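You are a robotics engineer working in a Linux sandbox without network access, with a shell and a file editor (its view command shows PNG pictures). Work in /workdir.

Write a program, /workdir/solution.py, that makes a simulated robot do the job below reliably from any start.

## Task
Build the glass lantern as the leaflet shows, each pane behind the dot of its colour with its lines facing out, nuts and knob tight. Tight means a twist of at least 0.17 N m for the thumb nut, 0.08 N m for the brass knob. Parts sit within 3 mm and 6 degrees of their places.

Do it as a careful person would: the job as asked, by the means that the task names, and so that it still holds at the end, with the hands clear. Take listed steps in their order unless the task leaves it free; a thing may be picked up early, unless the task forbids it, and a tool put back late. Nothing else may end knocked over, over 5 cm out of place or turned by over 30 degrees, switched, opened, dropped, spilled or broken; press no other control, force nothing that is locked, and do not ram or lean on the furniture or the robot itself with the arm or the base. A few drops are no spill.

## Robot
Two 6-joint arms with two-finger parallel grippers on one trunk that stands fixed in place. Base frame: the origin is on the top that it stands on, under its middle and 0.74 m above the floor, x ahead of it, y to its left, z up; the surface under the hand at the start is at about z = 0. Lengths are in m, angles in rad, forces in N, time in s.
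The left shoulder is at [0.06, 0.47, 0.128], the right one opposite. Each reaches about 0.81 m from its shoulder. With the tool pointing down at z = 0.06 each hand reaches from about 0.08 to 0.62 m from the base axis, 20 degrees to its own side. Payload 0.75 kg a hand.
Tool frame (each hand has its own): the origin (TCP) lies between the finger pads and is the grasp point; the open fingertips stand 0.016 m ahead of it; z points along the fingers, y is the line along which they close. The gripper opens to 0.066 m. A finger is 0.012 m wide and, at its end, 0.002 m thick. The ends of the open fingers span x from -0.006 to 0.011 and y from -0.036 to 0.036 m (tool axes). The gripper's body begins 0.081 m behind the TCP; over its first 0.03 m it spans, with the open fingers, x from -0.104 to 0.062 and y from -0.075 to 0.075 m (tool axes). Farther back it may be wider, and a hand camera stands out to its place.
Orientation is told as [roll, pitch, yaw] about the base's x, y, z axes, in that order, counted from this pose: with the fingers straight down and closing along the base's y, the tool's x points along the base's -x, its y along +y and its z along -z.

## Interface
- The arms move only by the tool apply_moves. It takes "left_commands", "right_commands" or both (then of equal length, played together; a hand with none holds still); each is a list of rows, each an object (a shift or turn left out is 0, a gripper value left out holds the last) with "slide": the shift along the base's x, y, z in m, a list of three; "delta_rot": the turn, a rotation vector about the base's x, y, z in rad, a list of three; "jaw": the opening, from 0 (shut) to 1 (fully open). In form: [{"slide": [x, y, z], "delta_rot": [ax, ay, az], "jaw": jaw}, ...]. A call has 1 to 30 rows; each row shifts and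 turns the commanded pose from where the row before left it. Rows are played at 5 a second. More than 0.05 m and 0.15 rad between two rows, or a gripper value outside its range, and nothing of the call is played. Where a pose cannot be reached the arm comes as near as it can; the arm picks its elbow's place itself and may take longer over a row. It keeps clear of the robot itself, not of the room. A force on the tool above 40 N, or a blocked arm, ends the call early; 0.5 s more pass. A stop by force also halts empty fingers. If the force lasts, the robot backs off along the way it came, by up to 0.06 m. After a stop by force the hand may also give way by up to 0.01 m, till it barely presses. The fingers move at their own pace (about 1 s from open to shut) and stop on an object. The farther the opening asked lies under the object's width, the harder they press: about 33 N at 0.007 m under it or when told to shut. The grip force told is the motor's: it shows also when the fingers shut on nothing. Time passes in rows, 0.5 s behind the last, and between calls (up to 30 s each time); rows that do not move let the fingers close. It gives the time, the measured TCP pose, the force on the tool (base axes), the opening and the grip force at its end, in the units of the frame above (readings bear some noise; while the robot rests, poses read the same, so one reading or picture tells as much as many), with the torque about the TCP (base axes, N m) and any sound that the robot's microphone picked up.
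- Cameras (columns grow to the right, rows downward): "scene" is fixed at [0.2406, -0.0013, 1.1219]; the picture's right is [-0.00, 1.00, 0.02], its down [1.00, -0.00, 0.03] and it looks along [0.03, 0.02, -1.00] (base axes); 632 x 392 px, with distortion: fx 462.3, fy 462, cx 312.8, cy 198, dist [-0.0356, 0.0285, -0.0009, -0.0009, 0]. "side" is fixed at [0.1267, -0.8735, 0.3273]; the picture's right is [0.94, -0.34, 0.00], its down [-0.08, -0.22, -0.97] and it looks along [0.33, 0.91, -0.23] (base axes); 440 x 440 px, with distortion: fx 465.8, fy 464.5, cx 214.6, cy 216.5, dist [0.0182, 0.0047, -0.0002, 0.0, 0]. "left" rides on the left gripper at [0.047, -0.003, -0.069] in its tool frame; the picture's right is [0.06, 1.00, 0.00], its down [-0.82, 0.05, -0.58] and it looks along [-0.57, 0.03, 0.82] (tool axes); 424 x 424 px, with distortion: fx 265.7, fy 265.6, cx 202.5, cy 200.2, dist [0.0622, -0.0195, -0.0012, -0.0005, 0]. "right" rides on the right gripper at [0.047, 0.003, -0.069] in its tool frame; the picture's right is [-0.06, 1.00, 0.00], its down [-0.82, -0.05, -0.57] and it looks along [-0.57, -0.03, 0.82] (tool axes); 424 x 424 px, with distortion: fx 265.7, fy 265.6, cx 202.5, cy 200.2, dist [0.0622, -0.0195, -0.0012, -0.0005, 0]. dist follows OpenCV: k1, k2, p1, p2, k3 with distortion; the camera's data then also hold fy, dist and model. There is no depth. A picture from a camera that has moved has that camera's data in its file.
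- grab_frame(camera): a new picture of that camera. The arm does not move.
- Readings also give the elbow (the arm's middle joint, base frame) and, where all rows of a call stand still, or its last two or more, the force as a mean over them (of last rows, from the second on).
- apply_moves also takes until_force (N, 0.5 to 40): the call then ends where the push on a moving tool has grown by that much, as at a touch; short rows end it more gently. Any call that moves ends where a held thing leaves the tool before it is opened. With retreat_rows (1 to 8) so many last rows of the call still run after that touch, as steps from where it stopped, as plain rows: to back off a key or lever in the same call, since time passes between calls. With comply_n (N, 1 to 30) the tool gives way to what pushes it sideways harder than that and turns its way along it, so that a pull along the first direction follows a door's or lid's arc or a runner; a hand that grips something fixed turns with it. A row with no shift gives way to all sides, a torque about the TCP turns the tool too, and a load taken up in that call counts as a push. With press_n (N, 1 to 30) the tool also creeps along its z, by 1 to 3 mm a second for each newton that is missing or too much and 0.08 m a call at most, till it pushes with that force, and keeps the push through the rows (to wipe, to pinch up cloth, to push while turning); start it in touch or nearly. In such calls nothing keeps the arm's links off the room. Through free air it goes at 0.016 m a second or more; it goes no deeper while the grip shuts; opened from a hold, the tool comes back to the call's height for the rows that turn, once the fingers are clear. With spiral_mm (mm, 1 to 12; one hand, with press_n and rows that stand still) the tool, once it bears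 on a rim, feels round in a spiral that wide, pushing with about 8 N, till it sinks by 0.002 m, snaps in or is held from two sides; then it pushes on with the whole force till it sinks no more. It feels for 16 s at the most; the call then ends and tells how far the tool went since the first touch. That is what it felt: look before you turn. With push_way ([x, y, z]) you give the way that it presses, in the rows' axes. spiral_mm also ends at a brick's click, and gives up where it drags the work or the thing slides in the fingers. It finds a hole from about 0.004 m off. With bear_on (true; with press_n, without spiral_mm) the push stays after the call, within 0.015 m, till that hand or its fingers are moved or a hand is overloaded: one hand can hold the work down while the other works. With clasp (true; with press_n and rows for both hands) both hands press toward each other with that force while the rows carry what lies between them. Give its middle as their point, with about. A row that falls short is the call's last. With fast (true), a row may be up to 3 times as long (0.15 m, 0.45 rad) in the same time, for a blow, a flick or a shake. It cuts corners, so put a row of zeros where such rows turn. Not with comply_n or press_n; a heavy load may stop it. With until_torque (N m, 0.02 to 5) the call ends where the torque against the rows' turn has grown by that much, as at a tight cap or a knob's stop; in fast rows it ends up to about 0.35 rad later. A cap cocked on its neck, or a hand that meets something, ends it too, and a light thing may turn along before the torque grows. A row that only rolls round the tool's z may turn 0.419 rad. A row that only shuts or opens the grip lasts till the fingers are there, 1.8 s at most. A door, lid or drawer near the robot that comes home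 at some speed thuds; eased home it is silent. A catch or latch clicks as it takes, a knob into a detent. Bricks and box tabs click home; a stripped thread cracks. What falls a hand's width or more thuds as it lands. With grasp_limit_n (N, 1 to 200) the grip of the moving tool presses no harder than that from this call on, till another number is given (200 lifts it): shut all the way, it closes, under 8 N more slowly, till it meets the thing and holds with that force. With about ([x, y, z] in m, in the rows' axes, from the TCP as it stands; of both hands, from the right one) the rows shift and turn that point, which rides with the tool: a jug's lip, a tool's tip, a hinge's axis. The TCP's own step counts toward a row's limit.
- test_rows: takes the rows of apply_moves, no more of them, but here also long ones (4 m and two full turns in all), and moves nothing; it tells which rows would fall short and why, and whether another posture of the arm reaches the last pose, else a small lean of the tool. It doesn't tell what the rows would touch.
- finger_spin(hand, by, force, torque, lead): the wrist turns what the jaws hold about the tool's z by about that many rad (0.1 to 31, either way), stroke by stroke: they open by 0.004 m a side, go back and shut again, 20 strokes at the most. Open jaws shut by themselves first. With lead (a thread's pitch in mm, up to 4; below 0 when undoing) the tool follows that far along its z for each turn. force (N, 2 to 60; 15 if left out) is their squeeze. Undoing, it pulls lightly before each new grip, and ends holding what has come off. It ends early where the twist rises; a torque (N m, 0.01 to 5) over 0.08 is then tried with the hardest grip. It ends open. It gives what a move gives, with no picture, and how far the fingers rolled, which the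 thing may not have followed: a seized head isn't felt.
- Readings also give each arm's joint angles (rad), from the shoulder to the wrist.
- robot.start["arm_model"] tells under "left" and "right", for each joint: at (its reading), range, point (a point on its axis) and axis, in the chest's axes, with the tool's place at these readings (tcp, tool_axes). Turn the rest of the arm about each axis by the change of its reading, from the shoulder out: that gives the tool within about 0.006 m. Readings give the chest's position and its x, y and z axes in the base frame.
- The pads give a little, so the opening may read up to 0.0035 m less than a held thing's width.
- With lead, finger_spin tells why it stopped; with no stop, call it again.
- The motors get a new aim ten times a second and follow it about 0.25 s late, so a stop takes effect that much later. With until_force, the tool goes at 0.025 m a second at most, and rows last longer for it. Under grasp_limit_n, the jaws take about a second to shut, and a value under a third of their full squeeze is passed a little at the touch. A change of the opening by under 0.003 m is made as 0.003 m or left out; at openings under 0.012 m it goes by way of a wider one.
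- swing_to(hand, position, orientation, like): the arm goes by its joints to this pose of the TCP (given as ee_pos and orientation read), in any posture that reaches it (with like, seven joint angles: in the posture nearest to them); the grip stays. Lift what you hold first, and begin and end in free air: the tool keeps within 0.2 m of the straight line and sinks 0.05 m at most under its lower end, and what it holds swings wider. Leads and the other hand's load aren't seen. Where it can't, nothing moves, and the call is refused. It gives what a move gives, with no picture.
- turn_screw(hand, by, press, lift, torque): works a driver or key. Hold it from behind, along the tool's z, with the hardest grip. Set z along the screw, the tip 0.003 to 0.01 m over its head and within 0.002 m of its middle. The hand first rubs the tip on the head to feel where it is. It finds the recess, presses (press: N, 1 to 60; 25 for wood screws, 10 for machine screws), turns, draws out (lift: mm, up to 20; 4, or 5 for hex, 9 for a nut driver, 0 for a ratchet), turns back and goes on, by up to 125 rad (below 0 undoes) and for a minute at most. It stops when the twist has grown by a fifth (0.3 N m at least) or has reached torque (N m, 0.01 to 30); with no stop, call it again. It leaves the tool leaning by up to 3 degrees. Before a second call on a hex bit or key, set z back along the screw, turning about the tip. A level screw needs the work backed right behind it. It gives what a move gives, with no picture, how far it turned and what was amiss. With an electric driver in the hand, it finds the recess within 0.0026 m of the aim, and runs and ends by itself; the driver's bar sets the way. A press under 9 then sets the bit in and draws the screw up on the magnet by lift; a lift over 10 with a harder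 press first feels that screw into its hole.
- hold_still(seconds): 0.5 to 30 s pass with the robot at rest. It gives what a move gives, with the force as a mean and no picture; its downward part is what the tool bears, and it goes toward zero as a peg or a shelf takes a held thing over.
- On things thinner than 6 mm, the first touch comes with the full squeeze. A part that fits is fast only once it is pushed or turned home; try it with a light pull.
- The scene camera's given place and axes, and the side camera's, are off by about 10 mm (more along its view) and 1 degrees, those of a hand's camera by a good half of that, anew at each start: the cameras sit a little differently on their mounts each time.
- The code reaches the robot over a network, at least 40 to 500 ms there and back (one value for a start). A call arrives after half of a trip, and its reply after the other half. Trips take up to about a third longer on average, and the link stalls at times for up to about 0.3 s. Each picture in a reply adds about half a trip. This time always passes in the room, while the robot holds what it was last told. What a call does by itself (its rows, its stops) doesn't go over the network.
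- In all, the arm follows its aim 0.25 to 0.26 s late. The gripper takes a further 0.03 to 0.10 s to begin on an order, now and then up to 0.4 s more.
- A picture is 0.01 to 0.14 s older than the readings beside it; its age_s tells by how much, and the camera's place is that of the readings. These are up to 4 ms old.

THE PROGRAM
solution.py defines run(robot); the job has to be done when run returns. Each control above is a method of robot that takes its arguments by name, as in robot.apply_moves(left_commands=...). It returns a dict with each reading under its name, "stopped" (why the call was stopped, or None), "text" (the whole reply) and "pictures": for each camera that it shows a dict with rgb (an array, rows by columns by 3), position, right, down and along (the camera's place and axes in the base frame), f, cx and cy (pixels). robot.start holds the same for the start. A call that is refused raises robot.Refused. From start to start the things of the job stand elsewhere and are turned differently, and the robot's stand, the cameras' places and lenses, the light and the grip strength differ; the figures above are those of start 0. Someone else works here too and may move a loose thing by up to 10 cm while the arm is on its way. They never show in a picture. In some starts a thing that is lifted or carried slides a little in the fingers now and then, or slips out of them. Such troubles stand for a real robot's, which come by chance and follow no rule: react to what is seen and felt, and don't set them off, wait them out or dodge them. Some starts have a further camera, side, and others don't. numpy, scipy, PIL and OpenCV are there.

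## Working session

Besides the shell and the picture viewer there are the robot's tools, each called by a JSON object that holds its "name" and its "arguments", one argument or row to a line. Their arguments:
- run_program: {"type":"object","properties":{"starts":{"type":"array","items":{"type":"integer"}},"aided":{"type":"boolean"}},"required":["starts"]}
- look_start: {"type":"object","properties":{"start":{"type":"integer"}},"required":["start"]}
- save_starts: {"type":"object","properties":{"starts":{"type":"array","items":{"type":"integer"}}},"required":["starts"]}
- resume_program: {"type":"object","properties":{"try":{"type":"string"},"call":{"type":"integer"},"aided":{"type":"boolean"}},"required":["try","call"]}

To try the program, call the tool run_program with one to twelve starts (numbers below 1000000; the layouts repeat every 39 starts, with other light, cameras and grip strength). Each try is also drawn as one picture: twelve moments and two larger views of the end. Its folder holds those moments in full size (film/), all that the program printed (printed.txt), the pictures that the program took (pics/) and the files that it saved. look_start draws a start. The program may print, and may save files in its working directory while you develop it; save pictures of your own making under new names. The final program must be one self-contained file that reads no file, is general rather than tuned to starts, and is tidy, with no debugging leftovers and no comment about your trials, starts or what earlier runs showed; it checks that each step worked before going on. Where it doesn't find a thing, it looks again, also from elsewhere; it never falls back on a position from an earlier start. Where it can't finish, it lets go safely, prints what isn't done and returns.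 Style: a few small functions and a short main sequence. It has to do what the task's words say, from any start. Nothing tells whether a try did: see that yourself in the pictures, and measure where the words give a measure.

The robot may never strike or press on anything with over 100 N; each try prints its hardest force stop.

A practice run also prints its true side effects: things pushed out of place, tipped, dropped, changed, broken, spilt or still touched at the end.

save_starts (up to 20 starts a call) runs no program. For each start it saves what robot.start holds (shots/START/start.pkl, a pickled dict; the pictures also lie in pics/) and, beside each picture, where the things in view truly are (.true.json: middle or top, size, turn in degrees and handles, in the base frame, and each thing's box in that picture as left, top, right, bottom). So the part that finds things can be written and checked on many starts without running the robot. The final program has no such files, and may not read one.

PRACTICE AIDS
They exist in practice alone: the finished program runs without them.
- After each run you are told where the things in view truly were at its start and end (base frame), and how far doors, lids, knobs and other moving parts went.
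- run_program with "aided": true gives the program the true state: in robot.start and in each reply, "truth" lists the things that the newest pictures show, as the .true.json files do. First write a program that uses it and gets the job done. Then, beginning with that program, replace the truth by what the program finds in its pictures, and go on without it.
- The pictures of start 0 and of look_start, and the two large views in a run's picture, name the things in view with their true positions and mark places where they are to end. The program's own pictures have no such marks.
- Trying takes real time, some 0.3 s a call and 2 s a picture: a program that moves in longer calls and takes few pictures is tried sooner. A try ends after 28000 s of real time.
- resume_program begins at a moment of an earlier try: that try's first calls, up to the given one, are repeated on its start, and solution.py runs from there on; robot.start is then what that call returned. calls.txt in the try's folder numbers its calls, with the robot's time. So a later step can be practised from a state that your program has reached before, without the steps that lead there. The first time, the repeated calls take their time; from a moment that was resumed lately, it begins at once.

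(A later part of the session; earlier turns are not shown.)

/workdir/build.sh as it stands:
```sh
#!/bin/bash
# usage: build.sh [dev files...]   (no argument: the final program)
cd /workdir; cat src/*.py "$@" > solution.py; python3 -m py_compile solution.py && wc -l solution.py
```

```bash
cd /workdir && . tmp/p.sh; export R=043; for s in 225 24; do o $s; done; cat src/a_geometry.py src/e_calibrate.py src/i_base.py
```

```text
292 post 1 [ 0.5 -0.1 -0.4] 0.1 0.90;323 post 2 [-0.1 -0.1 -0.3] 1.0 0.89;353 post 3 [-0.5 0.1 -0.9] -1.1 0.85;391 post 4 [ 0. 0.9 -0.3] -0.1 0.81;425 post 5 [-0.7 -0. 0. ] 0.5 0.90;463 post 6 [0.1 0.1 0.1] 0.5 0.95;509 top ring [ 0.3 0.2 -0.2] 0.1 0.91;Trouble: pretended;548 RECOVER;712 thumb nut 1 [ 0.8 -1. -0.2] 0.0 0.89;740 cap [-0.3 0.3 -0.5] 0.0 0.92;Trouble: pretended early;753 RECOVER;Trouble: pretended;776 RECOVER;1044 knob [ 0.3 -0.1 -0.6] 0.0 0.86;1050 END;
246 post 1 [ 0.5 0.3 -0.9] 0.2 0.87;284 post 2 [ 0.4 -0.1 -0.1] -0.6 0.81;321 post 3 [-0.4 -0.4 -0.3] -0.2 0.82;362 post 4 [-0.3 0.4 0.1] 0.2 0.85;398 post 5 [-0.3 0.6 -0. ] -1.8 0.93;435 post 6 [ 0.4 0.1 -0.2] -1.6 0.92;463 top ring [ 0.1 -0.5 -0.1] -0.5 0.87;Trouble: pretended;493 RECOVER;646 thumb nut 1 [ 0.6 -0.1 0.1] 0.0 0.89;672 cap [-0.2 -1.1 -0.7] 0.0 0.94;Trouble: pretended early;683 RECOVER;Trouble: pretended;710 RECOVER;945 knob [-0.2 -0.2 -0.2] 0.0 0.87;951 END;
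"""Builds the glass lantern with two arms, guided by 3-D outline models fitted to the pictures.

Poses are 4 x 4 matrices in the base frame. A part's own origin is the middle of its underside.
"""
import collections
import copy
import functools
import itertools

import cv2
import numpy as np
from numpy.linalg import inv, norm
from scipy import ndimage
from scipy.optimize import least_squares, linear_sum_assignment
from scipy.spatial import ConvexHull
from scipy.spatial.transform import Rotation

X, Y, Z = np.eye(3)
DOWN = np.diag([-1.0, 1.0, -1.0])
SIXTH = np.pi / 3


class Trouble(Exception):
    """A step did not work out."""


# ---------------------------------------------------------------- geometry

def rot(vector):
    return cv2.Rodrigues(np.array(vector, float))[0]


def pose(position=(0, 0, 0), axes=np.eye(3)):
    T = np.eye(4)
    T[:3, :3], T[:3, 3] = axes, position
    return T


def motion(six):
    return pose(six[:3], rot(six[3:]))


def six_of(T):
    return np.r_[T[:3, 3], Rotation.from_matrix(T[:3, :3]).as_rotvec()]


def upright(position, yaw=0.0):
    return pose(position, rot(Z * yaw))


def lifted(T, height):
    return pose(Z * height) @ T


def turned_about(T, pivot, vector):
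    return pose(pivot, rot(vector)) @ pose(-pivot) @ T


def carry(T, points):
    return points @ T[:3, :3].T + T[:3, 3]


def heading(angle):
    return np.stack([np.cos(angle), np.sin(angle), np.zeros_like(angle)], -1)


def bearing(vector):
    return np.arctan2(vector[1], vector[0])


def wrap(angle, period=2 * np.pi):
    return (angle + period / 2) % period - period / 2


def apart(A, B):
    """Level distance between the origins of two poses."""
    return norm(A[:2, 3] - B[:2, 3])


def tool_axes(azimuth, lean=np.zeros(3)):
    """Fingers down and the camera facing the azimuth, then tipped by the level rotation vector lean."""
    return rot(lean) @ rot(Z * azimuth) @ DOWN


def tipping(towards, angle):
    """The lean that points the fingers by an angle towards an azimuth."""
    return angle * heading(towards - np.pi / 2)


def lean_of(T):
    axis = np.cross(-Z, T[:3, 2])
    return axis * np.arctan2(norm(axis), -T[2, 2]) / max(norm(axis), 1e-12)


class Solid:
    """A convex body, kept as its bounding planes and as points along its edges."""

    def __init__(self, corners):
        corners = np.array(corners, float)
        hull = ConvexHull(corners)
        self.planes = hull.equations[np.unique(hull.equations.round(6), axis=0, return_index=True)[1]]
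        touches = np.abs(corners @ self.planes[:, :3].T + self.planes[:, 3]) < 1e-6
        points = np.vstack([np.linspace(corners[i], corners[j], 2 + int(norm(corners[i] - corners[j]) / 0.01))
                            for i, j in itertools.combinations(hull.vertices, 2)
                            if (touches[i] & touches[j]).sum() > 1])
        self.points = points[np.unique((points / 0.006).round(), axis=0, return_index=True)[1]]
        self.middle = corners.mean(0)
        self.radius = norm(corners - self.middle, axis=1).max()

    def at(self, T):
        moved = copy.copy(self)
        moved.planes, moved.points, moved.middle = self.planes @ inv(T), carry(T, self.points), carry(T, self.middle)
        return moved

    def distance(self, points):
        return (points @ self.planes[:, :3].T + self.planes[:, 3]).max(-1)

    def hides(self, points, eye, margin):
        """Which of the points lie behind the body, grown by the margin, as seen from the eye."""
        outside = points @ self.planes[:, :3].T + self.planes[:, 3] - margin
        rate = (eye - points) @ self.planes[:, :3].T
        crossing = -outside / np.where(rate == 0, 1e-12, rate)
        return np.where(rate < 0, crossing, 0).max(1).clip(0) < np.where(rate < 0, 1, crossing).min(1).clip(None, 1)


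def box(xs, ys, zs):
    return Solid(list(itertools.product(xs, ys, zs)))


def lathe(profile, at=np.zeros(3), sides=12):
    """A convex body of revolution from (radius, height) pairs."""
    around = heading(np.arange(sides) * 2 * np.pi / sides)
    return Solid(np.vstack([at + r * around + z * Z for r, z in profile]))


def gap(bodies, obstacles, enough=0.03):
    """The least distance between two lists of solids, as far as it is less than enough."""
    for a, b in itertools.product(bodies, obstacles):
        if b.distance(a.middle) - a.radius < enough and a.distance(b.middle) - b.radius < enough:
            enough = min(enough, a.distance(b.points).min(), b.distance(a.points).min())
    return enough


# ---------------------------------------------------------------- looking and calibrating

Sighting = collections.namedtuple("Sighting", "view seen weight place")


def hand_view(arm, picture):
    """The view of a hand's camera, at its true pose."""
    view = View(picture)
    view.told, view.reading = view.pose, arm.reading
    arm.q = arm.joints(view.told @ inv(arm.bracket))
    arm.carry_along()
    view.pose = arm.tcp @ arm.mount
    view.blinds = fingers(inv(arm.mount), arm.opening)
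    return view


def snap(arm):
    return hand_view(arm, arm.robot.grab_frame(camera=arm.side)["pictures"][arm.side])


def viewpoint(arm, target, azimuth, lean, distance, ahead=0.35):
    """A tool pose whose camera sees the target at an angle ahead of the way that the fingers point."""
    axes = tool_axes(azimuth, lean)
    eye = target - distance * axes @ [-np.sin(ahead), 0, np.cos(ahead)]
    return arm.within_reach(pose(eye - axes @ arm.mount[:3, 3], axes), target)


def match_readings(arm):
    """Finds the camera's bracket and the steady shift between the readings and the places told with pictures."""
    views = [sighting.view for sighting in arm.sightings]
    terms = np.vstack([np.c_[view.reading[:3, :3], np.eye(3)] for view in views] + [0.1 * np.eye(6)[3:]])
    sums = np.concatenate([(view.told - view.reading)[:3, 3] for view in views] + [np.zeros(3)])
    place, arm.shift = np.linalg.lstsq(terms, sums, rcond=None)[0].reshape(2, 3)
    axes = Rotation.from_matrix([(inv(view.reading) @ view.told)[:3, :3] for view in views]).mean()
    arm.bracket = pose(place, axes.as_matrix())


def calibrate(arms, places):
    """Solves for the joint offsets, the cameras' mounts and the places where the base has stood."""
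    starts = [upright(T[:3, 3] * [1, 1, 0], bearing(T[:3, 0])) for T in places]
    spread = np.r_[np.tile([0.03] * 6 + [0.005] * 3 + [0.01] * 3, 2), np.tile([0.05, 0.05, 0.2], len(places))]
    joints = [[arm.joints(sighting.view.told @ inv(arm.bracket)) for sighting in arm.sightings] for arm in arms]

    def unpack(x):
        return x[:24].reshape(2, 2, 6), [T @ upright([a, b, 0], c) for T, (a, b, c) in zip(starts, x[24:].reshape(-1, 3))]

    def misfit(x):
        errors, poses = unpack(x)
        return np.concatenate([x / spread] + [
            weight @ six_of(inv(arm.forward(q + offsets) @ arm.bracket @ motion(shift) @ seen) @ poses[place])
            for arm, (offsets, shift), angles in zip(arms, errors, joints)
            for q, (_, seen, weight, place) in zip(angles, arm.sightings)])

    errors, places[:] = unpack(least_squares(misfit, 0 * spread, x_scale=spread, loss="soft_l1", f_scale=2).x)
    for arm, (offsets, shift) in zip(arms, errors):
        arm.offsets, arm.mount = offsets, arm.bracket @ motion(shift)


def record_sighting(arm, view, T, information, place):
    floor = np.diag([2e-4] * 3 + [5e-4] * 3) ** 2
    weight = np.linalg.cholesky(inv(inv(information) + floor)).T
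    arm.sightings.append(Sighting(view, inv(view.pose) @ T, weight, place))
    match_readings(arm)


# ---------------------------------------------------------------- the base: finding it, and bringing it within reach

STUDIES = [(0, 0, 0.3, 0.3), (0, 0, 0.6, 0.36), (1.4, 0, 0.3, 0.28), (-1.4, 0, 0.3, 0.28), (0, 0, 0, 0.25),
           (2.6, 0, 0.6, 0.28), (0.7, 1.2, 0.45, 0.27), (-0.7, -1.2, 0.45, 0.27)]
BASE_REACH = {"left": 0.535, "right": 0.465}
PULL_HEIGHT = 0.068
LANTERN_FREEDOM = [0.002, 0.002, 0.002, FIXED, FIXED, 0.01]


def spot_base(view, guess):
    """The base's pose as one view tells it, the share of its outline that was found and the information matrix."""
    base, freedom = Part("base", guess), [0.02] * 3 + [0.1] * 3
    best = fit([view], base, guess, freedom)
    if best[1] < 0.85:
        for (_, T), turn in itertools.product(proposals(Survey([view]), "base", 3), np.arange(-3, 3) * SIXTH / 6):
            start = upright(T[:3, 3], bearing(guess[:3, 0]) + turn)
            best = max(best, fit([view], base, start, freedom, spans=(14, 8, 5, 3, 2, 2)), key=lambda x: x[1])
    T, share, information = best
    return T, share * (len(outline_in(view, base.shape, T)[0]) > 110), information


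def study_pose(arm, base, azimuth, towards, lean, distance):
    target = carry(base.pose, BASE_TOP * Z)
    radial = arm.radial(target)
    T = viewpoint(arm, target, radial + azimuth, tipping(radial + towards, lean), distance)
    return arm.within_reach(lifted(T, max(0, 0.175 - T[2, 3])))


def find_base(bench):
    """Looks for the base from one place after another."""
    for arm in bench.arms:
        stations = [study_pose(arm, bench.base, *STUDIES[0])] * (bench.base in bench.parts)
        for T in stations + [survey_poses(arm, bench.surveys)[index] for index in (0, 7, 1, 8, 9, 6, 2)]:
            travel(bench, arm, T, opening=OPEN)
            T, share, _ = spot_base(snap(arm), bench.base.pose)
            if share > LOOKS["base"].share:
                bench.parts += [bench.base] * (bench.base not in bench.parts)
                return bench.shift_lantern(upright(T[:3, 3] * [1, 1, 0], bearing(T[:3, 0])) @ inv(bench.base.pose))
    raise Trouble("the base is nowhere to be seen")


def study_base(bench):
    """Calibrates both arms on the base, and reads which rods are long and which dot is where."""
    base, views = bench.base, []
    bench.places.append(base.pose)
    for arm, study in itertools.product(bench.arms, STUDIES):
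        T = study_pose(arm, base, *study)
        if arm.reaches(T) and gap(hand(T, OPEN), bench.fixtures) > 0.015:
            travel(bench, arm, T, opening=OPEN)
            view = snap(arm)
            T, share, information = spot_base(view, base.pose)
            if share > LOOKS["base"].share:
                if apart(T, base.pose) > (0.025 if len(arm.sightings) > 2 else 0.07):
                    raise Trouble("the base has moved")
                record_sighting(arm, view, T, information, len(bench.places) - 1)
                calibrate(bench.arms, bench.places)
                base.pose = bench.places[-1]
                views.append((arm, view))
    if min(sum(owner is arm for owner, _ in views) for arm in bench.arms) < 4:
        raise Trouble("the base was not seen well enough")
    for arm, view in views:
        view.pose = arm.forward(arm.joints(view.told @ inv(arm.bracket)) + arm.offsets) @ arm.mount
        view.blinds = fingers(inv(arm.mount), OPEN)
    survey = Survey([view for _, view in views])
    if rod_lengths(survey, base) @ np.sign(np.array(ROD_TOPS) - np.mean(ROD_TOPS)) < 0:
        base.pose = base.pose @ upright(0 * Z, SIXTH)
    bench.dots = read_dots(survey, base)


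def overreach(bench, spots):
    """How much too far from the shoulders, or too near the camera's pole, the base would stand at these spots."""
    return sum((arm.span(spots) - BASE_REACH[arm.side]).clip(0) for arm in bench.arms) + (0.195 - norm(spots, axis=-1)).clip(0)


def lane_for(bench):
    """Points along the best way for the base, to a place where both arms reach all over it."""
    start = bench.base.pose[:3, 3] * [1, 1, 0]
    movable = [part for part in bench.parts if part.pose[2, 3] < 0.006]
    ends = CELLS[95:155:2, 285:335].reshape(-1, 1, 1, 3)
    share = np.linspace(0, 1, 21)[:, None]
    bends = np.linspace(-0.04, 0.04, 5)[:, None, None] * Y * np.minimum(1, norm(ends - start, axis=-1, keepdims=True) / 0.15)
    lanes = start + share * (ends - start) + bends * np.sin(np.pi * share)
    room = bench.room(lanes, *movable) - BASE_RADIUS
    squeeze = 0.3 * (0.015 - room).clip(0) + 3 * (0.004 - room).clip(0)
    length = norm(np.diff(lanes, axis=2), axis=-1).sum(-1)
    cost = overreach(bench, ends[:, 0]) + (squeeze - squeeze[..., :1]).max(-1) + 0.05 * length
    return lanes[np.unravel_index(np.argmin(cost), cost.shape)]


def clear_lane(bench, lane):
    """Moves the loose parts that stand in the base's way aside."""
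    def from_lane(spots):
        return norm(spots[..., None, :2] - lane[:, :2], axis=-1).min(-1) - BASE_RADIUS

    for part in bench.parts:
        near = from_lane(part.pose[:3, 3])
        behind = near > apart(part.pose, bench.base.pose) - BASE_RADIUS - 0.002
        if not part.seated and part.pose[2, 3] < 0.006 and near < part.radius + 0.02 and not behind:
            owner = bench.nearer_arm(part.pose)
            shift_part(bench, plan_shift(bench, part, lambda spots: 20 * (part.radius + 0.06 - from_lane(spots)).clip(0)
                                         + 5 * (owner.span(spots) - 0.53).clip(0)))


def pull_base(bench, shift):
    """Slides the base over the table by the rod that leads the way, gripped low so that nothing tips."""
    base, options = bench.base, []
    for arm, rod, side, skew in itertools.product(bench.arms, RODS, (1, -1), (0, -0.25, 0.25)):
        astray = abs(wrap(bearing(base.pose[:3, :3] @ rod) - bearing(shift)))
        T = pose(carry(base.pose, rod + PULL_HEIGHT * Z), tool_axes(bearing(shift) + side * np.pi / 2 + skew))
        if astray < SIXTH:
            cost = sum(strain(arm, G, 0.1) for G in (T, pose(shift) @ T)) + crowding(bench, arm, base, pose(shift) @ T, 0.026)
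            options.append((cost + 2 * astray + abs(skew) + crowding(bench, arm, None, T, 0.026), arm, inv(base.pose) @ T))
    cost, arm, hold = min(options, key=lambda option: option[0])
    if cost == np.inf:
        raise Trouble("no hand can get at the base's rods")
    travel(bench, arm, arm.within_reach(lifted(base.pose @ hold, 0.11), carry(base.pose @ hold, 0.075 * -Z)), opening=0.026)
    for height in (0.075, 0.035, 0):
        base.pose, share = refit(bench, [snap(arm)], base, LANTERN_FREEDOM, None, [0.008] * 3, [base.pose])
        if share < 0.5:
            raise Trouble("the base is no longer where it was seen")
        arm.go(arm.within_reach(lifted(base.pose @ hold, height)), stride=0.012)
    arm.jaws(0, 33)
    start, lag = arm.tcp, np.zeros(3)
    for share in (0.4, 1):
        arm.go(pose(share * shift + lag) @ start, stride=0.008, learn=0)
        lag = 0.8 * (share * shift + (start - arm.tcp)[:3, 3]) * [1, 1, 0]
    arm.relax()
    bench.shift_lantern(pose((arm.tcp - start)[:3, 3] * [1, 1, 0]))
    arm.jaws(0.03)
    rise(arm, 0.11)


def place_base(bench):
    """Step one: the base stands where both arms reach it, and both are calibrated on it there."""
    find_base(bench)
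    study_base(bench)
    take_stock(bench)
    for pulls in range(7):
        lane = lane_for(bench)
        if norm(lane[-1] - lane[0]) < 0.012 or overreach(bench, lane[0]) < overreach(bench, lane[-1]) + 0.005:
            break
        clear_lane(bench, lane)
        ahead = lane[norm(lane - lane[0], axis=1) < 0.08][-1]
        pull_base(bench, ahead - lane[0])
        find_base(bench)
    if pulls:
        study_base(bench)
        take_stock(bench)
    bench.base.shape = Shape(rods_outline, *SHAPES["base"].solids)
```

```bash
cd /workdir && ./build.sh && cp solution.py final_044.py && rm -rf src_044 && cp -r src src_044 && python3 -m pyflakes solution.py 2>&1 | head; grep -n "open(\|pickle\|truth\|CALLS\|print(" solution.py; awk 'length>135' solution.py | wc -l; cat dev/pics.py; du -sh runs
```

```text
2155 solution.py
python3.13: No module named pyflakes
2129:            print("Trouble:", trouble)
2151:        print("Not done:", ", ".join(undone))
2155:        print("Not done: the hands are not parked")
0
import json,glob,numpy as np,cv2
from tools import *
def load(run):
    out=[]
    for f in sorted(glob.glob(f'runs/{run}/pics/*.json'),key=lambda f:int(f.split('/')[-1].split('_')[0])):
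        j=json.load(open(f)); n,side=f.split('/')[-1][:-5].split('_'); out.append(dict(j,n=int(n),side=side,file=f[:-5]+'.png'))
    return out
import pickle
def picture(p): return dict(p,rgb=cv2.imread(p['file'])[...,::-1].copy())
def calibrated(run,start,pics,guess):
    """bench calibrated on these pictures of the base, which stands near the guess"""
    import solution as s
    class R: pass
    R.start=pickle.load(open(f'shots/{start}/start.pkl','rb'))
    b=s.Bench(R); b.base.pose=guess; b.places.append(guess); b.parts.append(b.base)
    for a in b.arms: a.opening=s.OPEN
    for p in pics:
        a=b.arms[p['side']=='right']; v=s.hand_view(a,picture(p)); T,sh,H=s._O['spot_base'](v,b.base.pose)
        if sh>.6:
            W=np.linalg.cholesky(s.inv(s.inv(H)+np.diag([2e-4]*3+[5e-4]*3)**2)).T
            a.sightings.append(s.Sighting(v,s.inv(v.pose)@T,W,0)); s.calibrate(b.arms,b.places); b.base.pose=b.places[-1]
    print('sightings',[len(a.sightings) for a in b.arms],b.base.pose[:2,3])
    return b
def view_of(b,p,opening=.066):
    import solution as s
    a=b.arms[p["side"]=="right"]; a.opening=opening; v=s.hand_view(a,picture(p)); v.entry=None; return v
def bench_of(start):
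    import solution as s
    class R: pass
    R.start=pickle.load(open(f'shots/{start}/start.pkl','rb')); b=s.Bench(R); c=pickle.load(open(f'tmp/cal{start}.pkl','rb'))
    for a,(o,m) in zip(b.arms,c): a.offsets,a.mount=o,m
    b.base.pose=c[2]; b.parts.append(b.base); return b
15G	runs
```

{"name": "run_program", "arguments": {
  "starts": [230,231,232,233,234,235,236,237,238,239]
}}

```text
start 230: the program ran to its end; ended at 3173 s after 1591 calls; force stops 0; side effects: none; picture: runs/044_start230/film.png
truly, at the start (base frame, m): slate lantern base middle [0.246, 0.017, 0.072], turned 2.0 degrees; grooved post middle [0.315, 0.372, 0.067], turned -7.0 degrees; grooved post middle [0.307, 0.307, 0.067], turned -7.0 degrees; grooved post middle [0.298, 0.243, 0.067], turned -7.0 degrees; grooved post middle [0.374, 0.364, 0.067], turned -7.0 degrees; grooved post middle [0.366, 0.3, 0.067], turned -7.0 degrees; grooved post middle [0.358, 0.235, 0.067], turned -7.0 degrees; red pane middle [0.32, -0.252, 0.062], turned -165.0 degrees; orange pane middle [0.289, -0.136, 0.062], turned -165.0 degrees; yellow pane middle [0.341, -0.329, 0.062], turned -165.0 degrees; green pane middle [0.3, -0.174, 0.062], turned -165.0 degrees; blue pane middle [0.331, -0.29, 0.062], turned -165.0 degrees; purple pane middle [0.31, -0.213, 0.062], turned -165.0 degrees; glass candle cup middle [0.446, -0.081, 0.016], turned 60.0 degrees; votive candle middle [0.498, -0.343, 0.025], turned 145.0 degrees; top ring middle [0.542, 0.336, 0.02], turned -105.0 degrees
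truly, at the end (base frame, m): slate lantern base middle [0.201, -0.034, 0.072], turned -6.0 degrees; grooved post middle [0.172, 0.032, 0.073], turned 114.0 degrees; grooved post middle [0.23, -0.099, 0.073], turned -66.0 degrees; grooved post middle [0.129, -0.026, 0.073], turned 172.0 degrees; grooved post middle [0.243, 0.024, 0.073], turned 53.0 degrees; grooved post middle [0.272, -0.041, 0.073], turned -5.0 degrees; grooved post middle [0.159, -0.092, 0.073], turned -124.0 degrees; red pane middle [0.196, -0.095, 0.075], turned -6.0 degrees; orange pane middle [0.251, -0.07, 0.075], turned 54.0 degrees; yellow pane middle [0.258, -0.01, 0.075], turned 114.0 degrees; green pane middle [0.208, 0.028, 0.075], turned 174.0 degrees; blue pane middle [0.151, 0.003, 0.075], turned -126.0 degrees; purple pane middle [0.144, -0.06, 0.075], turned -66.0 degrees; glass candle cup middle [0.201, -0.033, 0.036], turned 69.0 degrees; votive candle middle [0.202, -0.033, 0.05], turned -147.0 degrees; top ring middle [0.201, -0.034, 0.13], turned 174.0 degrees
Trouble: the cap is no longer as it was seen

start 231: the program ran to its end; ended at 2725 s after 1592 calls; force stops 0; side effects: none; picture: runs/044_start231/film.png
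truly, at the start (base frame, m): slate lantern base middle [0.3, 0.05, 0.072], turned -90.0 degrees; grooved post middle [0.251, 0.42, 0.067], turned -7.0 degrees; grooved post middle [0.243, 0.356, 0.067], turned -7.0 degrees; grooved post middle [0.235, 0.291, 0.067], turned -7.0 degrees; grooved post middle [0.311, 0.413, 0.067], turned -7.0 degrees; grooved post middle [0.303, 0.349, 0.067], turned -7.0 degrees; grooved post middle [0.295, 0.284, 0.067], turned -7.0 degrees; red pane middle [0.166, -0.233, 0.062], turned 158.0 degrees; orange pane middle [0.212, -0.122, 0.062], turned 158.0 degrees; yellow pane middle [0.136, -0.307, 0.062], turned 158.0 degrees; green pane middle [0.197, -0.159, 0.062], turned 158.0 degrees; blue pane middle [0.151, -0.27, 0.062], turned 158.0 degrees; purple pane middle [0.182, -0.196, 0.062], turned 158.0 degrees; glass candle cup middle [0.412, -0.31, 0.016], turned -90.0 degrees; votive candle middle [0.402, -0.107, 0.025], turned -44.0 degrees; top ring middle [0.568, 0.36, 0.02], turned -70.0 degrees
truly, at the end (base frame, m): slate lantern base middle [0.198, 0.005, 0.072], turned -106.0 degrees; grooved post middle [0.148, 0.057, 0.073], turned 134.0 degrees; grooved post middle [0.177, -0.064, 0.073], turned -106.0 degrees; grooved post middle [0.128, -0.012, 0.073], turned -166.0 degrees; grooved post middle [0.217, 0.074, 0.073], turned 76.0 degrees; grooved post middle [0.247, -0.047, 0.073], turned -47.0 degrees; grooved post middle [0.267, 0.022, 0.073], turned 13.0 degrees; red pane middle [0.138, 0.023, 0.075], turned -106.0 degrees; orange pane middle [0.153, -0.038, 0.075], turned -47.0 degrees; yellow pane middle [0.213, -0.055, 0.075], turned 13.0 degrees; green pane middle [0.257, -0.012, 0.075], turned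 74.0 degrees; blue pane middle [0.242, 0.049, 0.075], turned 135.0 degrees; purple pane middle [0.182, 0.066, 0.075], turned -167.0 degrees; glass candle cup middle [0.197, 0.006, 0.036], turned -47.0 degrees; votive candle middle [0.198, 0.006, 0.05], turned -16.0 degrees; top ring middle [0.198, 0.005, 0.13], turned -167.0 degrees

start 232: the program ran to its end; ended at 3220 s after 1836 calls; force stops 0; side effects: none; picture: runs/044_start232/film.png
truly, at the start (base frame, m): slate lantern base middle [0.307, -0.063, 0.072], turned -175.0 degrees; grooved post middle [0.258, 0.313, 0.067], turned 18.0 degrees; grooved post middle [0.278, 0.251, 0.067], turned 18.0 degrees; grooved post middle [0.297, 0.189, 0.067], turned 18.0 degrees; grooved post middle [0.315, 0.331, 0.067], turned 18.0 degrees; grooved post middle [0.335, 0.269, 0.067], turned 18.0 degrees; grooved post middle [0.354, 0.208, 0.067], turned 18.0 degrees; red pane middle [0.271, -0.325, 0.062], turned 143.0 degrees; orange pane middle [0.343, -0.228, 0.062], turned 143.0 degrees; yellow pane middle [0.224, -0.389, 0.062], turned 143.0 degrees; green pane middle [0.319, -0.261, 0.062], turned 143.0 degrees; blue pane middle [0.247, -0.357, 0.062], turned 143.0 degrees; purple pane middle [0.295, -0.293, 0.062], turned 143.0 degrees; glass candle cup middle [0.192, -0.513, 0.016], turned -148.0 degrees; votive candle middle [0.627, -0.364, 0.025], turned -161.0 degrees; top ring middle [0.524, 0.285, 0.02], turned -108.0 degrees
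truly, at the end (base frame, m): slate lantern base middle [0.23, -0.045, 0.072], turned 166.0 degrees; grooved post middle [0.299, -0.063, 0.073], turned -15.0 degrees; grooved post middle [0.179, -0.097, 0.073], turned -137.0 degrees; grooved post middle [0.21, 0.024, 0.073], turned 104.0 degrees; grooved post middle [0.279, 0.006, 0.073], turned 45.0 degrees; grooved post middle [0.248, -0.115, 0.073], turned -77.0 degrees; grooved post middle [0.16, -0.028, 0.073], turned 166.0 degrees; red pane middle [0.245, 0.015, 0.075], turned 165.0 degrees; orange pane middle [0.186, -0.001, 0.075], turned -134.0 degrees; yellow pane middle [0.17, -0.062, 0.075], turned -75.0 degrees; green pane middle [0.199, -0.257, 0.003], turned 56.0 degrees; blue pane middle [0.274, -0.088, 0.075], turned 46.0 degrees; purple pane middle [0.289, -0.028, 0.075], turned 106.0 degrees; glass candle cup middle [0.229, -0.046, 0.036], turned 3.0 degrees; votive candle middle [0.23, -0.044, 0.05], turned 10.0 degrees; top ring middle [0.229, -0.046, 0.13], turned 165.0 degrees
Trouble: the candle is no longer as it was seen

start 233: the program ran to its end; ended at 3851 s after 1836 calls; force stops 0; side effects: none; picture: runs/044_start233/film.png
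truly, at the start (base frame, m): slate lantern base middle [0.374, 0.062, 0.072], turned -88.0 degrees; grooved post middle [0.256, 0.422, 0.067], turned -6.0 degrees; grooved post middle [0.249, 0.358, 0.067], turned -6.0 degrees; grooved post middle [0.242, 0.293, 0.067], turned -6.0 degrees; grooved post middle [0.315, 0.416, 0.067], turned -6.0 degrees; grooved post middle [0.309, 0.352, 0.067], turned -6.0 degrees; grooved post middle [0.302, 0.287, 0.067], turned -6.0 degrees; red pane middle [0.108, -0.232, 0.062], turned 156.0 degrees; orange pane middle [0.157, -0.122, 0.062], turned 156.0 degrees; yellow pane middle [0.075, -0.305, 0.062], turned 156.0 degrees; green pane middle [0.141, -0.159, 0.062], turned 156.0 degrees; blue pane middle [0.092, -0.268, 0.062], turned 156.0 degrees; purple pane middle [0.125, -0.195, 0.062], turned 156.0 degrees; glass candle cup middle [0.1, 0.01, 0.016], turned -1.0 degrees; votive candle middle [0.304, -0.2, 0.025], turned -55.0 degrees; top ring middle [0.519, 0.398, 0.02], turned -108.0 degrees
truly, at the end (base frame, m): slate lantern base middle [0.249, -0.024, 0.072], turned -81.0 degrees; grooved post middle [0.26, -0.095, 0.073], turned -81.0 degrees; grooved post middle [0.193, -0.069, 0.073], turned -143.0 degrees; grooved post middle [0.238, 0.047, 0.073], turned 98.0 degrees; grooved post middle [0.316, -0.05, 0.073], turned -22.0 degrees; grooved post middle [0.305, 0.021, 0.073], turned 41.0 degrees; grooved post middle [0.181, 0.003, 0.073], turned 159.0 degrees; red pane middle [0.187, -0.032, 0.075], turned -82.0 degrees; yellow pane middle [0.288, -0.073, 0.075], turned 39.0 degrees; blue pane middle [0.272, 0.034, 0.075], turned 158.0 degrees; purple pane middle [0.21, 0.024, 0.075], turned -142.0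 degrees; votive candle middle [0.249, -0.024, 0.05], turned -60.0 degrees; top ring middle [0.249, -0.024, 0.13], turned 159.0 degrees; copper cowl middle [0.249, -0.023, 0.149], turned 8.0 degrees; thumb nut middle [0.305, 0.021, 0.14], turned 173.0 degrees; thumb nut middle [0.26, -0.095, 0.14], turned 174.0 degrees
Trouble: the knob is no longer as it was seen
Trouble: stopped in row 7 (right hand): the held thing left the tool; the commanded pose is now the measured one

start 234: the program ran to its end; ended at 2903 s after 1672 calls; force stops 0; side effects: none; picture: runs/044_start234/film.png
truly, at the start (base frame, m): slate lantern base middle [0.256, -0.02, 0.072], turned 170.0 degrees; grooved post middle [0.31, 0.352, 0.067], turned 8.0 degrees; grooved post middle [0.319, 0.288, 0.067], turned 8.0 degrees; grooved post middle [0.328, 0.224, 0.067], turned 8.0 degrees; grooved post middle [0.369, 0.361, 0.067], turned 8.0 degrees; grooved post middle [0.379, 0.296, 0.067], turned 8.0 degrees; grooved post middle [0.388, 0.232, 0.067], turned 8.0 degrees; red pane middle [0.263, -0.309, 0.062], turned -167.0 degrees; orange pane middle [0.235, -0.192, 0.062], turned -167.0 degrees; yellow pane middle [0.281, -0.387, 0.062], turned -167.0 degrees; green pane middle [0.244, -0.231, 0.062], turned -167.0 degrees; blue pane middle [0.272, -0.348, 0.062], turned -167.0 degrees; purple pane middle [0.253, -0.27, 0.062], turned -167.0 degrees; glass candle cup middle [0.416, -0.177, 0.016], turned -16.0 degrees; votive candle middle [0.399, -0.393, 0.025], turned 49.0 degrees; top ring middle [0.559, 0.367, 0.02], turned -112.0 degrees
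truly, at the end (base frame, m): slate lantern base middle [0.231, -0.045, 0.072], turned 163.0 degrees; grooved post middle [0.3, -0.067, 0.073], turned -18.0 degrees; grooved post middle [0.179, -0.094, 0.073], turned -137.0 degrees; grooved post middle [0.216, 0.026, 0.073], turned 100.0 degrees; grooved post middle [0.284, 0.004, 0.073], turned 43.0 degrees; grooved post middle [0.247, -0.115, 0.073], turned -77.0 degrees; grooved post middle [0.163, -0.024, 0.073], turned 162.0 degrees; red pane middle [0.249, 0.014, 0.075], turned 163.0 degrees; orange pane middle [0.189, 0.002, 0.075], turned -137.0 degrees; yellow pane middle [0.171, -0.059, 0.075], turned -76.0 degrees; green pane middle [0.214, -0.105, 0.075], turned -17.0 degrees; blue pane middle [0.273, -0.09, 0.075], turned 43.0 degrees; purple pane middle [0.292, -0.032, 0.075], turned 102.0 degrees; glass candle cup middle [0.231, -0.045, 0.036], turned -79.0 degrees; votive candle middle [0.233, -0.044, 0.05], turned 103.0 degrees; top ring middle [0.232, -0.045, 0.13], turned -138.0 degrees

start 235: the program ran to its end; ended at 2792 s after 1709 calls; force stops 0; side effects: none; picture: runs/044_start235/film.png
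truly, at the start (base frame, m): slate lantern base middle [0.268, -0.009, 0.072], turned 118.0 degrees; grooved post middle [0.305, 0.353, 0.067], turned -2.0 degrees; grooved post middle [0.303, 0.288, 0.067], turned -2.0 degrees; grooved post middle [0.3, 0.223, 0.067], turned -2.0 degrees; grooved post middle [0.365, 0.35, 0.067], turned -2.0 degrees; grooved post middle [0.363, 0.285, 0.067], turned -2.0 degrees; grooved post middle [0.36, 0.22, 0.067], turned -2.0 degrees; red pane middle [0.29, -0.295, 0.062], turned -180.0 degrees; orange pane middle [0.29, -0.175, 0.062], turned -180.0 degrees; yellow pane middle [0.29, -0.375, 0.062], turned -180.0 degrees; green pane middle [0.29, -0.215, 0.062], turned -180.0 degrees; blue pane middle [0.29, -0.335, 0.062], turned -180.0 degrees; purple pane middle [0.29, -0.255, 0.062], turned -180.0 degrees; glass candle cup middle [0.457, 0.141, 0.016], turned -165.0 degrees; votive candle middle [0.398, -0.402, 0.025], turned -175.0 degrees; top ring middle [0.523, 0.384, 0.02], turned -105.0 degrees
truly, at the end (base frame, m): slate lantern base middle [0.236, -0.044, 0.072], turned 104.0 degrees; grooved post middle [0.305, -0.064, 0.073], turned -14.0 degrees; grooved post middle [0.253, -0.114, 0.073], turned -74.0 degrees; grooved post middle [0.184, -0.094, 0.073], turned -135.0 degrees; grooved post middle [0.166, -0.024, 0.073], turned 163.0 degrees; grooved post middle [0.287, 0.006, 0.073], turned 43.0 degrees; grooved post middle [0.218, 0.026, 0.073], turned 105.0 degrees; red pane middle [0.295, -0.028, 0.075], turned 104.0 degrees; orange pane middle [0.253, 0.017, 0.075], turned 164.0 degrees; yellow pane middle [0.192, 0.001, 0.075], turned -137.0 degrees; green pane middle [0.175, -0.06, 0.075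], turned -75.0 degrees; blue pane middle [0.219, -0.104, 0.075], turned -16.0 degrees; purple pane middle [0.278, -0.089, 0.075], turned 44.0 degrees; glass candle cup middle [0.235, -0.044, 0.036], turned 88.0 degrees; votive candle middle [0.235, -0.044, 0.05], turned -116.0 degrees; top ring middle [0.236, -0.044, 0.13], turned -136.0 degrees

start 236: the program ran to its end; ended at 2850 s after 1652 calls; force stops 0; side effects: none; picture: runs/044_start236/film.png
truly, at the start (base frame, m): slate lantern base middle [0.374, 0.027, 0.072], turned 104.0 degrees; grooved post middle [0.267, 0.341, 0.067], turned 9.0 degrees; grooved post middle [0.277, 0.276, 0.067], turned 9.0 degrees; grooved post middle [0.287, 0.212, 0.067], turned 9.0 degrees; grooved post middle [0.327, 0.35, 0.067], turned 9.0 degrees; grooved post middle [0.337, 0.285, 0.067], turned 9.0 degrees; grooved post middle [0.346, 0.221, 0.067], turned 9.0 degrees; red pane middle [0.303, -0.329, 0.062], turned 163.0 degrees; orange pane middle [0.338, -0.214, 0.062], turned 163.0 degrees; yellow pane middle [0.279, -0.405, 0.062], turned 163.0 degrees; green pane middle [0.326, -0.252, 0.062], turned 163.0 degrees; blue pane middle [0.291, -0.367, 0.062], turned 163.0 degrees; purple pane middle [0.314, -0.291, 0.062], turned 163.0 degrees; glass candle cup middle [0.172, -0.188, 0.016], turned 38.0 degrees; votive candle middle [0.452, -0.258, 0.025], turned -65.0 degrees; top ring middle [0.528, 0.346, 0.02], turned -108.0 degrees
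truly, at the end (base frame, m): slate lantern base middle [0.234, -0.033, 0.072], turned 79.0 degrees; grooved post middle [0.302, -0.01, 0.073], turned 19.0 degrees; grooved post middle [0.219, -0.104, 0.073], turned -101.0 degrees; grooved post middle [0.18, 0.015, 0.073], turned 138.0 degrees; grooved post middle [0.247, 0.037, 0.073], turned 79.0 degrees; grooved post middle [0.287, -0.081, 0.073], turned -42.0 degrees; grooved post middle [0.165, -0.056, 0.073], turned -162.0 degrees; red pane middle [0.294, -0.044, 0.075], turned 79.0 degrees; orange pane middle [0.274, 0.013, 0.075], turned 139.0 degrees; yellow pane middle [0.214, 0.025, 0.075], turned -161.0 degrees; green pane middle [0.173, -0.021, 0.075], turned -102.0 degrees; blue pane middle [0.191, -0.079, 0.075], turned -42.0 degrees; purple pane middle [0.253, -0.092, 0.075], turned 19.0 degrees; glass candle cup middle [0.233, -0.034, 0.036], turned -32.0 degrees; votive candle middle [0.234, -0.034, 0.05], turned -32.0 degrees; top ring middle [0.234, -0.033, 0.13], turned -162.0 degrees

start 237: the program ran to its end; ended at 3727 s after 1984 calls; force stops 0; side effects: none; picture: runs/044_start237/film.png
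truly, at the start (base frame, m): slate lantern base middle [0.281, -0.025, 0.072], turned 87.0 degrees; grooved post middle [0.213, 0.29, 0.067], turned 33.0 degrees; grooved post middle [0.248, 0.236, 0.067], turned 33.0 degrees; grooved post middle [0.284, 0.181, 0.067], turned 33.0 degrees; grooved post middle [0.263, 0.323, 0.067], turned 33.0 degrees; grooved post middle [0.298, 0.269, 0.067], turned 33.0 degrees; grooved post middle [0.334, 0.214, 0.067], turned 33.0 degrees; red pane middle [0.226, -0.356, 0.062], turned -158.0 degrees; orange pane middle [0.181, -0.245, 0.062], turned -158.0 degrees; yellow pane middle [0.256, -0.431, 0.062], turned -158.0 degrees; green pane middle [0.196, -0.282, 0.062], turned -158.0 degrees; blue pane middle [0.241, -0.394, 0.062], turned -158.0 degrees; purple pane middle [0.211, -0.319, 0.062], turned -158.0 degrees; glass candle cup middle [0.452, -0.451, 0.016], turned 168.0 degrees; votive candle middle [0.391, -0.205, 0.025], turned -148.0 degrees; top ring middle [0.58, 0.27, 0.02], turned -108.0 degrees
truly, at the end (base frame, m): slate lantern base middle [0.226, -0.038, 0.072], turned 72.0 degrees; grooved post middle [0.203, -0.106, 0.073], turned -109.0 degrees; grooved post middle [0.178, 0.015, 0.073], turned 133.0 degrees; grooved post middle [0.249, 0.03, 0.073], turned 72.0 degrees; grooved post middle [0.274, -0.092, 0.073], turned -48.0 degrees; grooved post middle [0.156, -0.052, 0.073], turned -166.0 degrees; red pane middle [0.284, -0.057, 0.075], turned 72.0 degrees; orange pane middle [0.272, 0.004, 0.075], turned 132.0 degrees; yellow pane middle [0.214, 0.023, 0.075], turned -168.0 degrees; green pane middle [0.167, -0.019, 0.075], turned -109.0 degrees; blue pane middle [0.18, -0.078, 0.075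], turned -49.0 degrees; purple pane middle [0.237, -0.099, 0.075], turned 11.0 degrees; glass candle cup middle [0.226, -0.038, 0.036], turned 179.0 degrees; votive candle middle [0.226, -0.038, 0.05], turned -106.0 degrees; top ring middle [0.226, -0.038, 0.13], turned -169.0 degrees; copper cowl middle [0.574, -0.487, 0.023], turned 172.0 degrees
Trouble: the knob has tipped in the fingers
Trouble: the knob has tipped in the fingers
Trouble: the knob did not stay where it was set down
Trouble: the knob is no longer where it was seen
Trouble: the knob did not stay where it was set down
Trouble: there is no way to move the knob
Trouble: the knob is no longer as it was seen
Trouble: no knob was found
Not done: knob

start 238: the program ran to its end; ended at 3246 s after 1909 calls; force stops 0; side effects: none; picture: runs/044_start238/film.png
truly, at the start (base frame, m): slate lantern base middle [0.395, 0.058, 0.072], turned -108.0 degrees; grooved post middle [0.212, 0.364, 0.067], turned 5.0 degrees; grooved post middle [0.218, 0.3, 0.067], turned 5.0 degrees; grooved post middle [0.223, 0.235, 0.067], turned 5.0 degrees; grooved post middle [0.272, 0.37, 0.067], turned 5.0 degrees; grooved post middle [0.277, 0.305, 0.067], turned 5.0 degrees; grooved post middle [0.283, 0.24, 0.067], turned 5.0 degrees; red pane middle [0.178, -0.236, 0.062], turned 160.0 degrees; orange pane middle [0.219, -0.124, 0.062], turned 160.0 degrees; yellow pane middle [0.151, -0.311, 0.062], turned 160.0 degrees; green pane middle [0.206, -0.161, 0.062], turned 160.0 degrees; blue pane middle [0.164, -0.274, 0.062], turned 160.0 degrees; purple pane middle [0.192, -0.199, 0.062], turned 160.0 degrees; glass candle cup middle [0.165, 0.074, 0.016], turned 27.0 degrees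; votive candle middle [0.449, -0.302, 0.025], turned 121.0 degrees; top ring middle [0.531, 0.431, 0.02], turned -86.0 degrees
truly, at the end (base frame, m): slate lantern base middle [0.198, 0.014, 0.072], turned -100.0 degrees; grooved post middle [0.186, -0.057, 0.073], turned -98.0 degrees; grooved post middle [0.13, -0.01, 0.073], turned -160.0 degrees; grooved post middle [0.211, 0.085, 0.073], turned 78.0 degrees; grooved post middle [0.266, 0.039, 0.073], turned 19.0 degrees; grooved post middle [0.253, -0.032, 0.073], turned -39.0 degrees; grooved post middle [0.143, 0.061, 0.073], turned 140.0 degrees; red pane middle [0.136, 0.026, 0.075], turned -100.0 degrees; orange pane middle [0.158, -0.034, 0.075], turned -41.0 degrees; yellow pane middle [0.22, -0.043, 0.075], turned 20.0 degrees; green pane middle [0.258, 0.003, 0.075], turned 80.0 degrees; blue pane middle [0.238, 0.062, 0.075], turned 140.0 degrees; purple pane middle [0.176, 0.073, 0.075], turned -160.0 degrees; glass candle cup middle [0.197, 0.014, 0.036], turned 17.0 degrees; top ring middle [0.198, 0.014, 0.13], turned -160.0 degrees; copper cowl middle [0.198, 0.015, 0.149], turned 154.0 degrees
Trouble: the cup is no longer as it was seen
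Trouble: the left arm does not get there

start 239: the program ran to its end; ended at 3171 s after 1682 calls; force stops 0; side effects: none; picture: runs/044_start239/film.png
truly, at the start (base frame, m): slate lantern base middle [0.2, 0.03, 0.072], turned -97.0 degrees; grooved post middle [0.25, 0.338, 0.067], turned 10.0 degrees; grooved post middle [0.261, 0.274, 0.067], turned 10.0 degrees; grooved post middle [0.272, 0.21, 0.067], turned 10.0 degrees; grooved post middle [0.309, 0.348, 0.067], turned 10.0 degrees; grooved post middle [0.32, 0.284, 0.067], turned 10.0 degrees; grooved post middle [0.331, 0.22, 0.067], turned 10.0 degrees; red pane middle [0.29, -0.295, 0.062], turned -180.0 degrees; orange pane middle [0.29, -0.175, 0.062], turned -180.0 degrees; yellow pane middle [0.29, -0.375, 0.062], turned -180.0 degrees; green pane middle [0.29, -0.215, 0.062], turned -180.0 degrees; blue pane middle [0.29, -0.335, 0.062], turned -180.0 degrees; purple pane middle [0.29, -0.255, 0.062], turned -180.0 degrees; glass candle cup middle [0.357, -0.066, 0.016], turned 75.0 degrees; votive candle middle [0.179, -0.119, 0.025], turned -13.0 degrees; top ring middle [0.577, 0.315, 0.02], turned -81.0 degrees
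truly, at the end (base frame, m): slate lantern base middle [0.19, -0.025, 0.072], turned -97.0 degrees; grooved post middle [0.246, -0.069, 0.073], turned -38.0 degrees; grooved post middle [0.123, -0.053, 0.073], turned -158.0 degrees; grooved post middle [0.198, 0.046, 0.073], turned 85.0 degrees; grooved post middle [0.256, 0.002, 0.073], turned 23.0 degrees; grooved post middle [0.18, -0.097, 0.073], turned -99.0 degrees; grooved post middle [0.133, 0.019, 0.073], turned 141.0 degrees; red pane middle [0.129, -0.017, 0.075], turned -97.0 degrees; orange pane middle [0.151, -0.075, 0.075], turned -38.0 degrees; yellow pane middle [0.213, -0.082, 0.075], turned 23.0 degrees; green pane middle [0.251, -0.034, 0.075], turned 82.0 degrees; blue pane middle [0.227, 0.024, 0.075], turned 143.0 degrees; purple pane middle [0.166, 0.032, 0.075], turned -157.0 degrees; glass candle cup middle [0.19, -0.025, 0.036], turned 96.0 degrees; votive candle middle [0.189, -0.025, 0.05], turned 8.0 degrees; top ring middle [0.19, -0.026, 0.13], turned -98.0 degrees
```

```bash
cd /workdir; ls runs/044_start232 runs/044_start232/film; ls runs/044_start232/pics | wc -l; head -30 runs/044_start232/calls.txt; ls runs/044_start232/pics | head -12; cat runs/044_start232/pics/$(ls runs/044_start232/pics | grep json | sed -n 100p)
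```

```text
runs/044_start232:
calls.txt
film
film.png
pics
printed.txt
solution.py

runs/044_start232/film:
00_0s.png
01_59s.png
02_151s.png
03_280s.png
04_441s.png
05_715s.png
06_1091s.png
07_1349s.png
08_1661s.png
09_2045s.png
10_2803s.png
11_3220s.png
1364
1 2.6 s apply_moves
2 6.9 s apply_moves
3 7.0 s grab_frame
4 9.9 s apply_moves
5 10.1 s grab_frame
6 12.2 s apply_moves
7 12.4 s grab_frame
8 16.6 s apply_moves
9 16.8 s grab_frame
10 23.9 s apply_moves
11 24.0 s grab_frame
12 28.3 s apply_moves
13 28.4 s grab_frame
14 35.0 s apply_moves
15 35.1 s grab_frame
16 40.5 s apply_moves
17 40.7 s grab_frame
18 45.6 s apply_moves
19 45.8 s grab_frame
20 51.0 s apply_moves
21 54.9 s apply_moves
22 55.0 s grab_frame
23 58.6 s apply_moves
24 58.7 s grab_frame
25 63.3 s apply_moves
26 63.5 s grab_frame
27 71.2 s apply_moves
28 71.3 s grab_frame
29 76.1 s apply_moves
30 76.2 s grab_frame
000_left.json
000_left.png
000_right.json
000_right.png
000_scene.json
000_scene.png
000_side.json
000_side.png
004_left.json
004_left.png
006_left.json
006_left.png
{"position": [0.1862, -0.2041, 0.2067], "right": [-0.8404, 0.5221, 0.1457], "down": [0.1582, -0.0208, 0.9871], "along": [0.5184, 0.8527, -0.0652], "f": 265.7, "cx": 202.5, "cy": 200.2, "fy": 265.6, "dist": [0.0622, -0.0195, -0.0012, -0.0005, 0], "model": "radial", "age_s": 0.021}
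```

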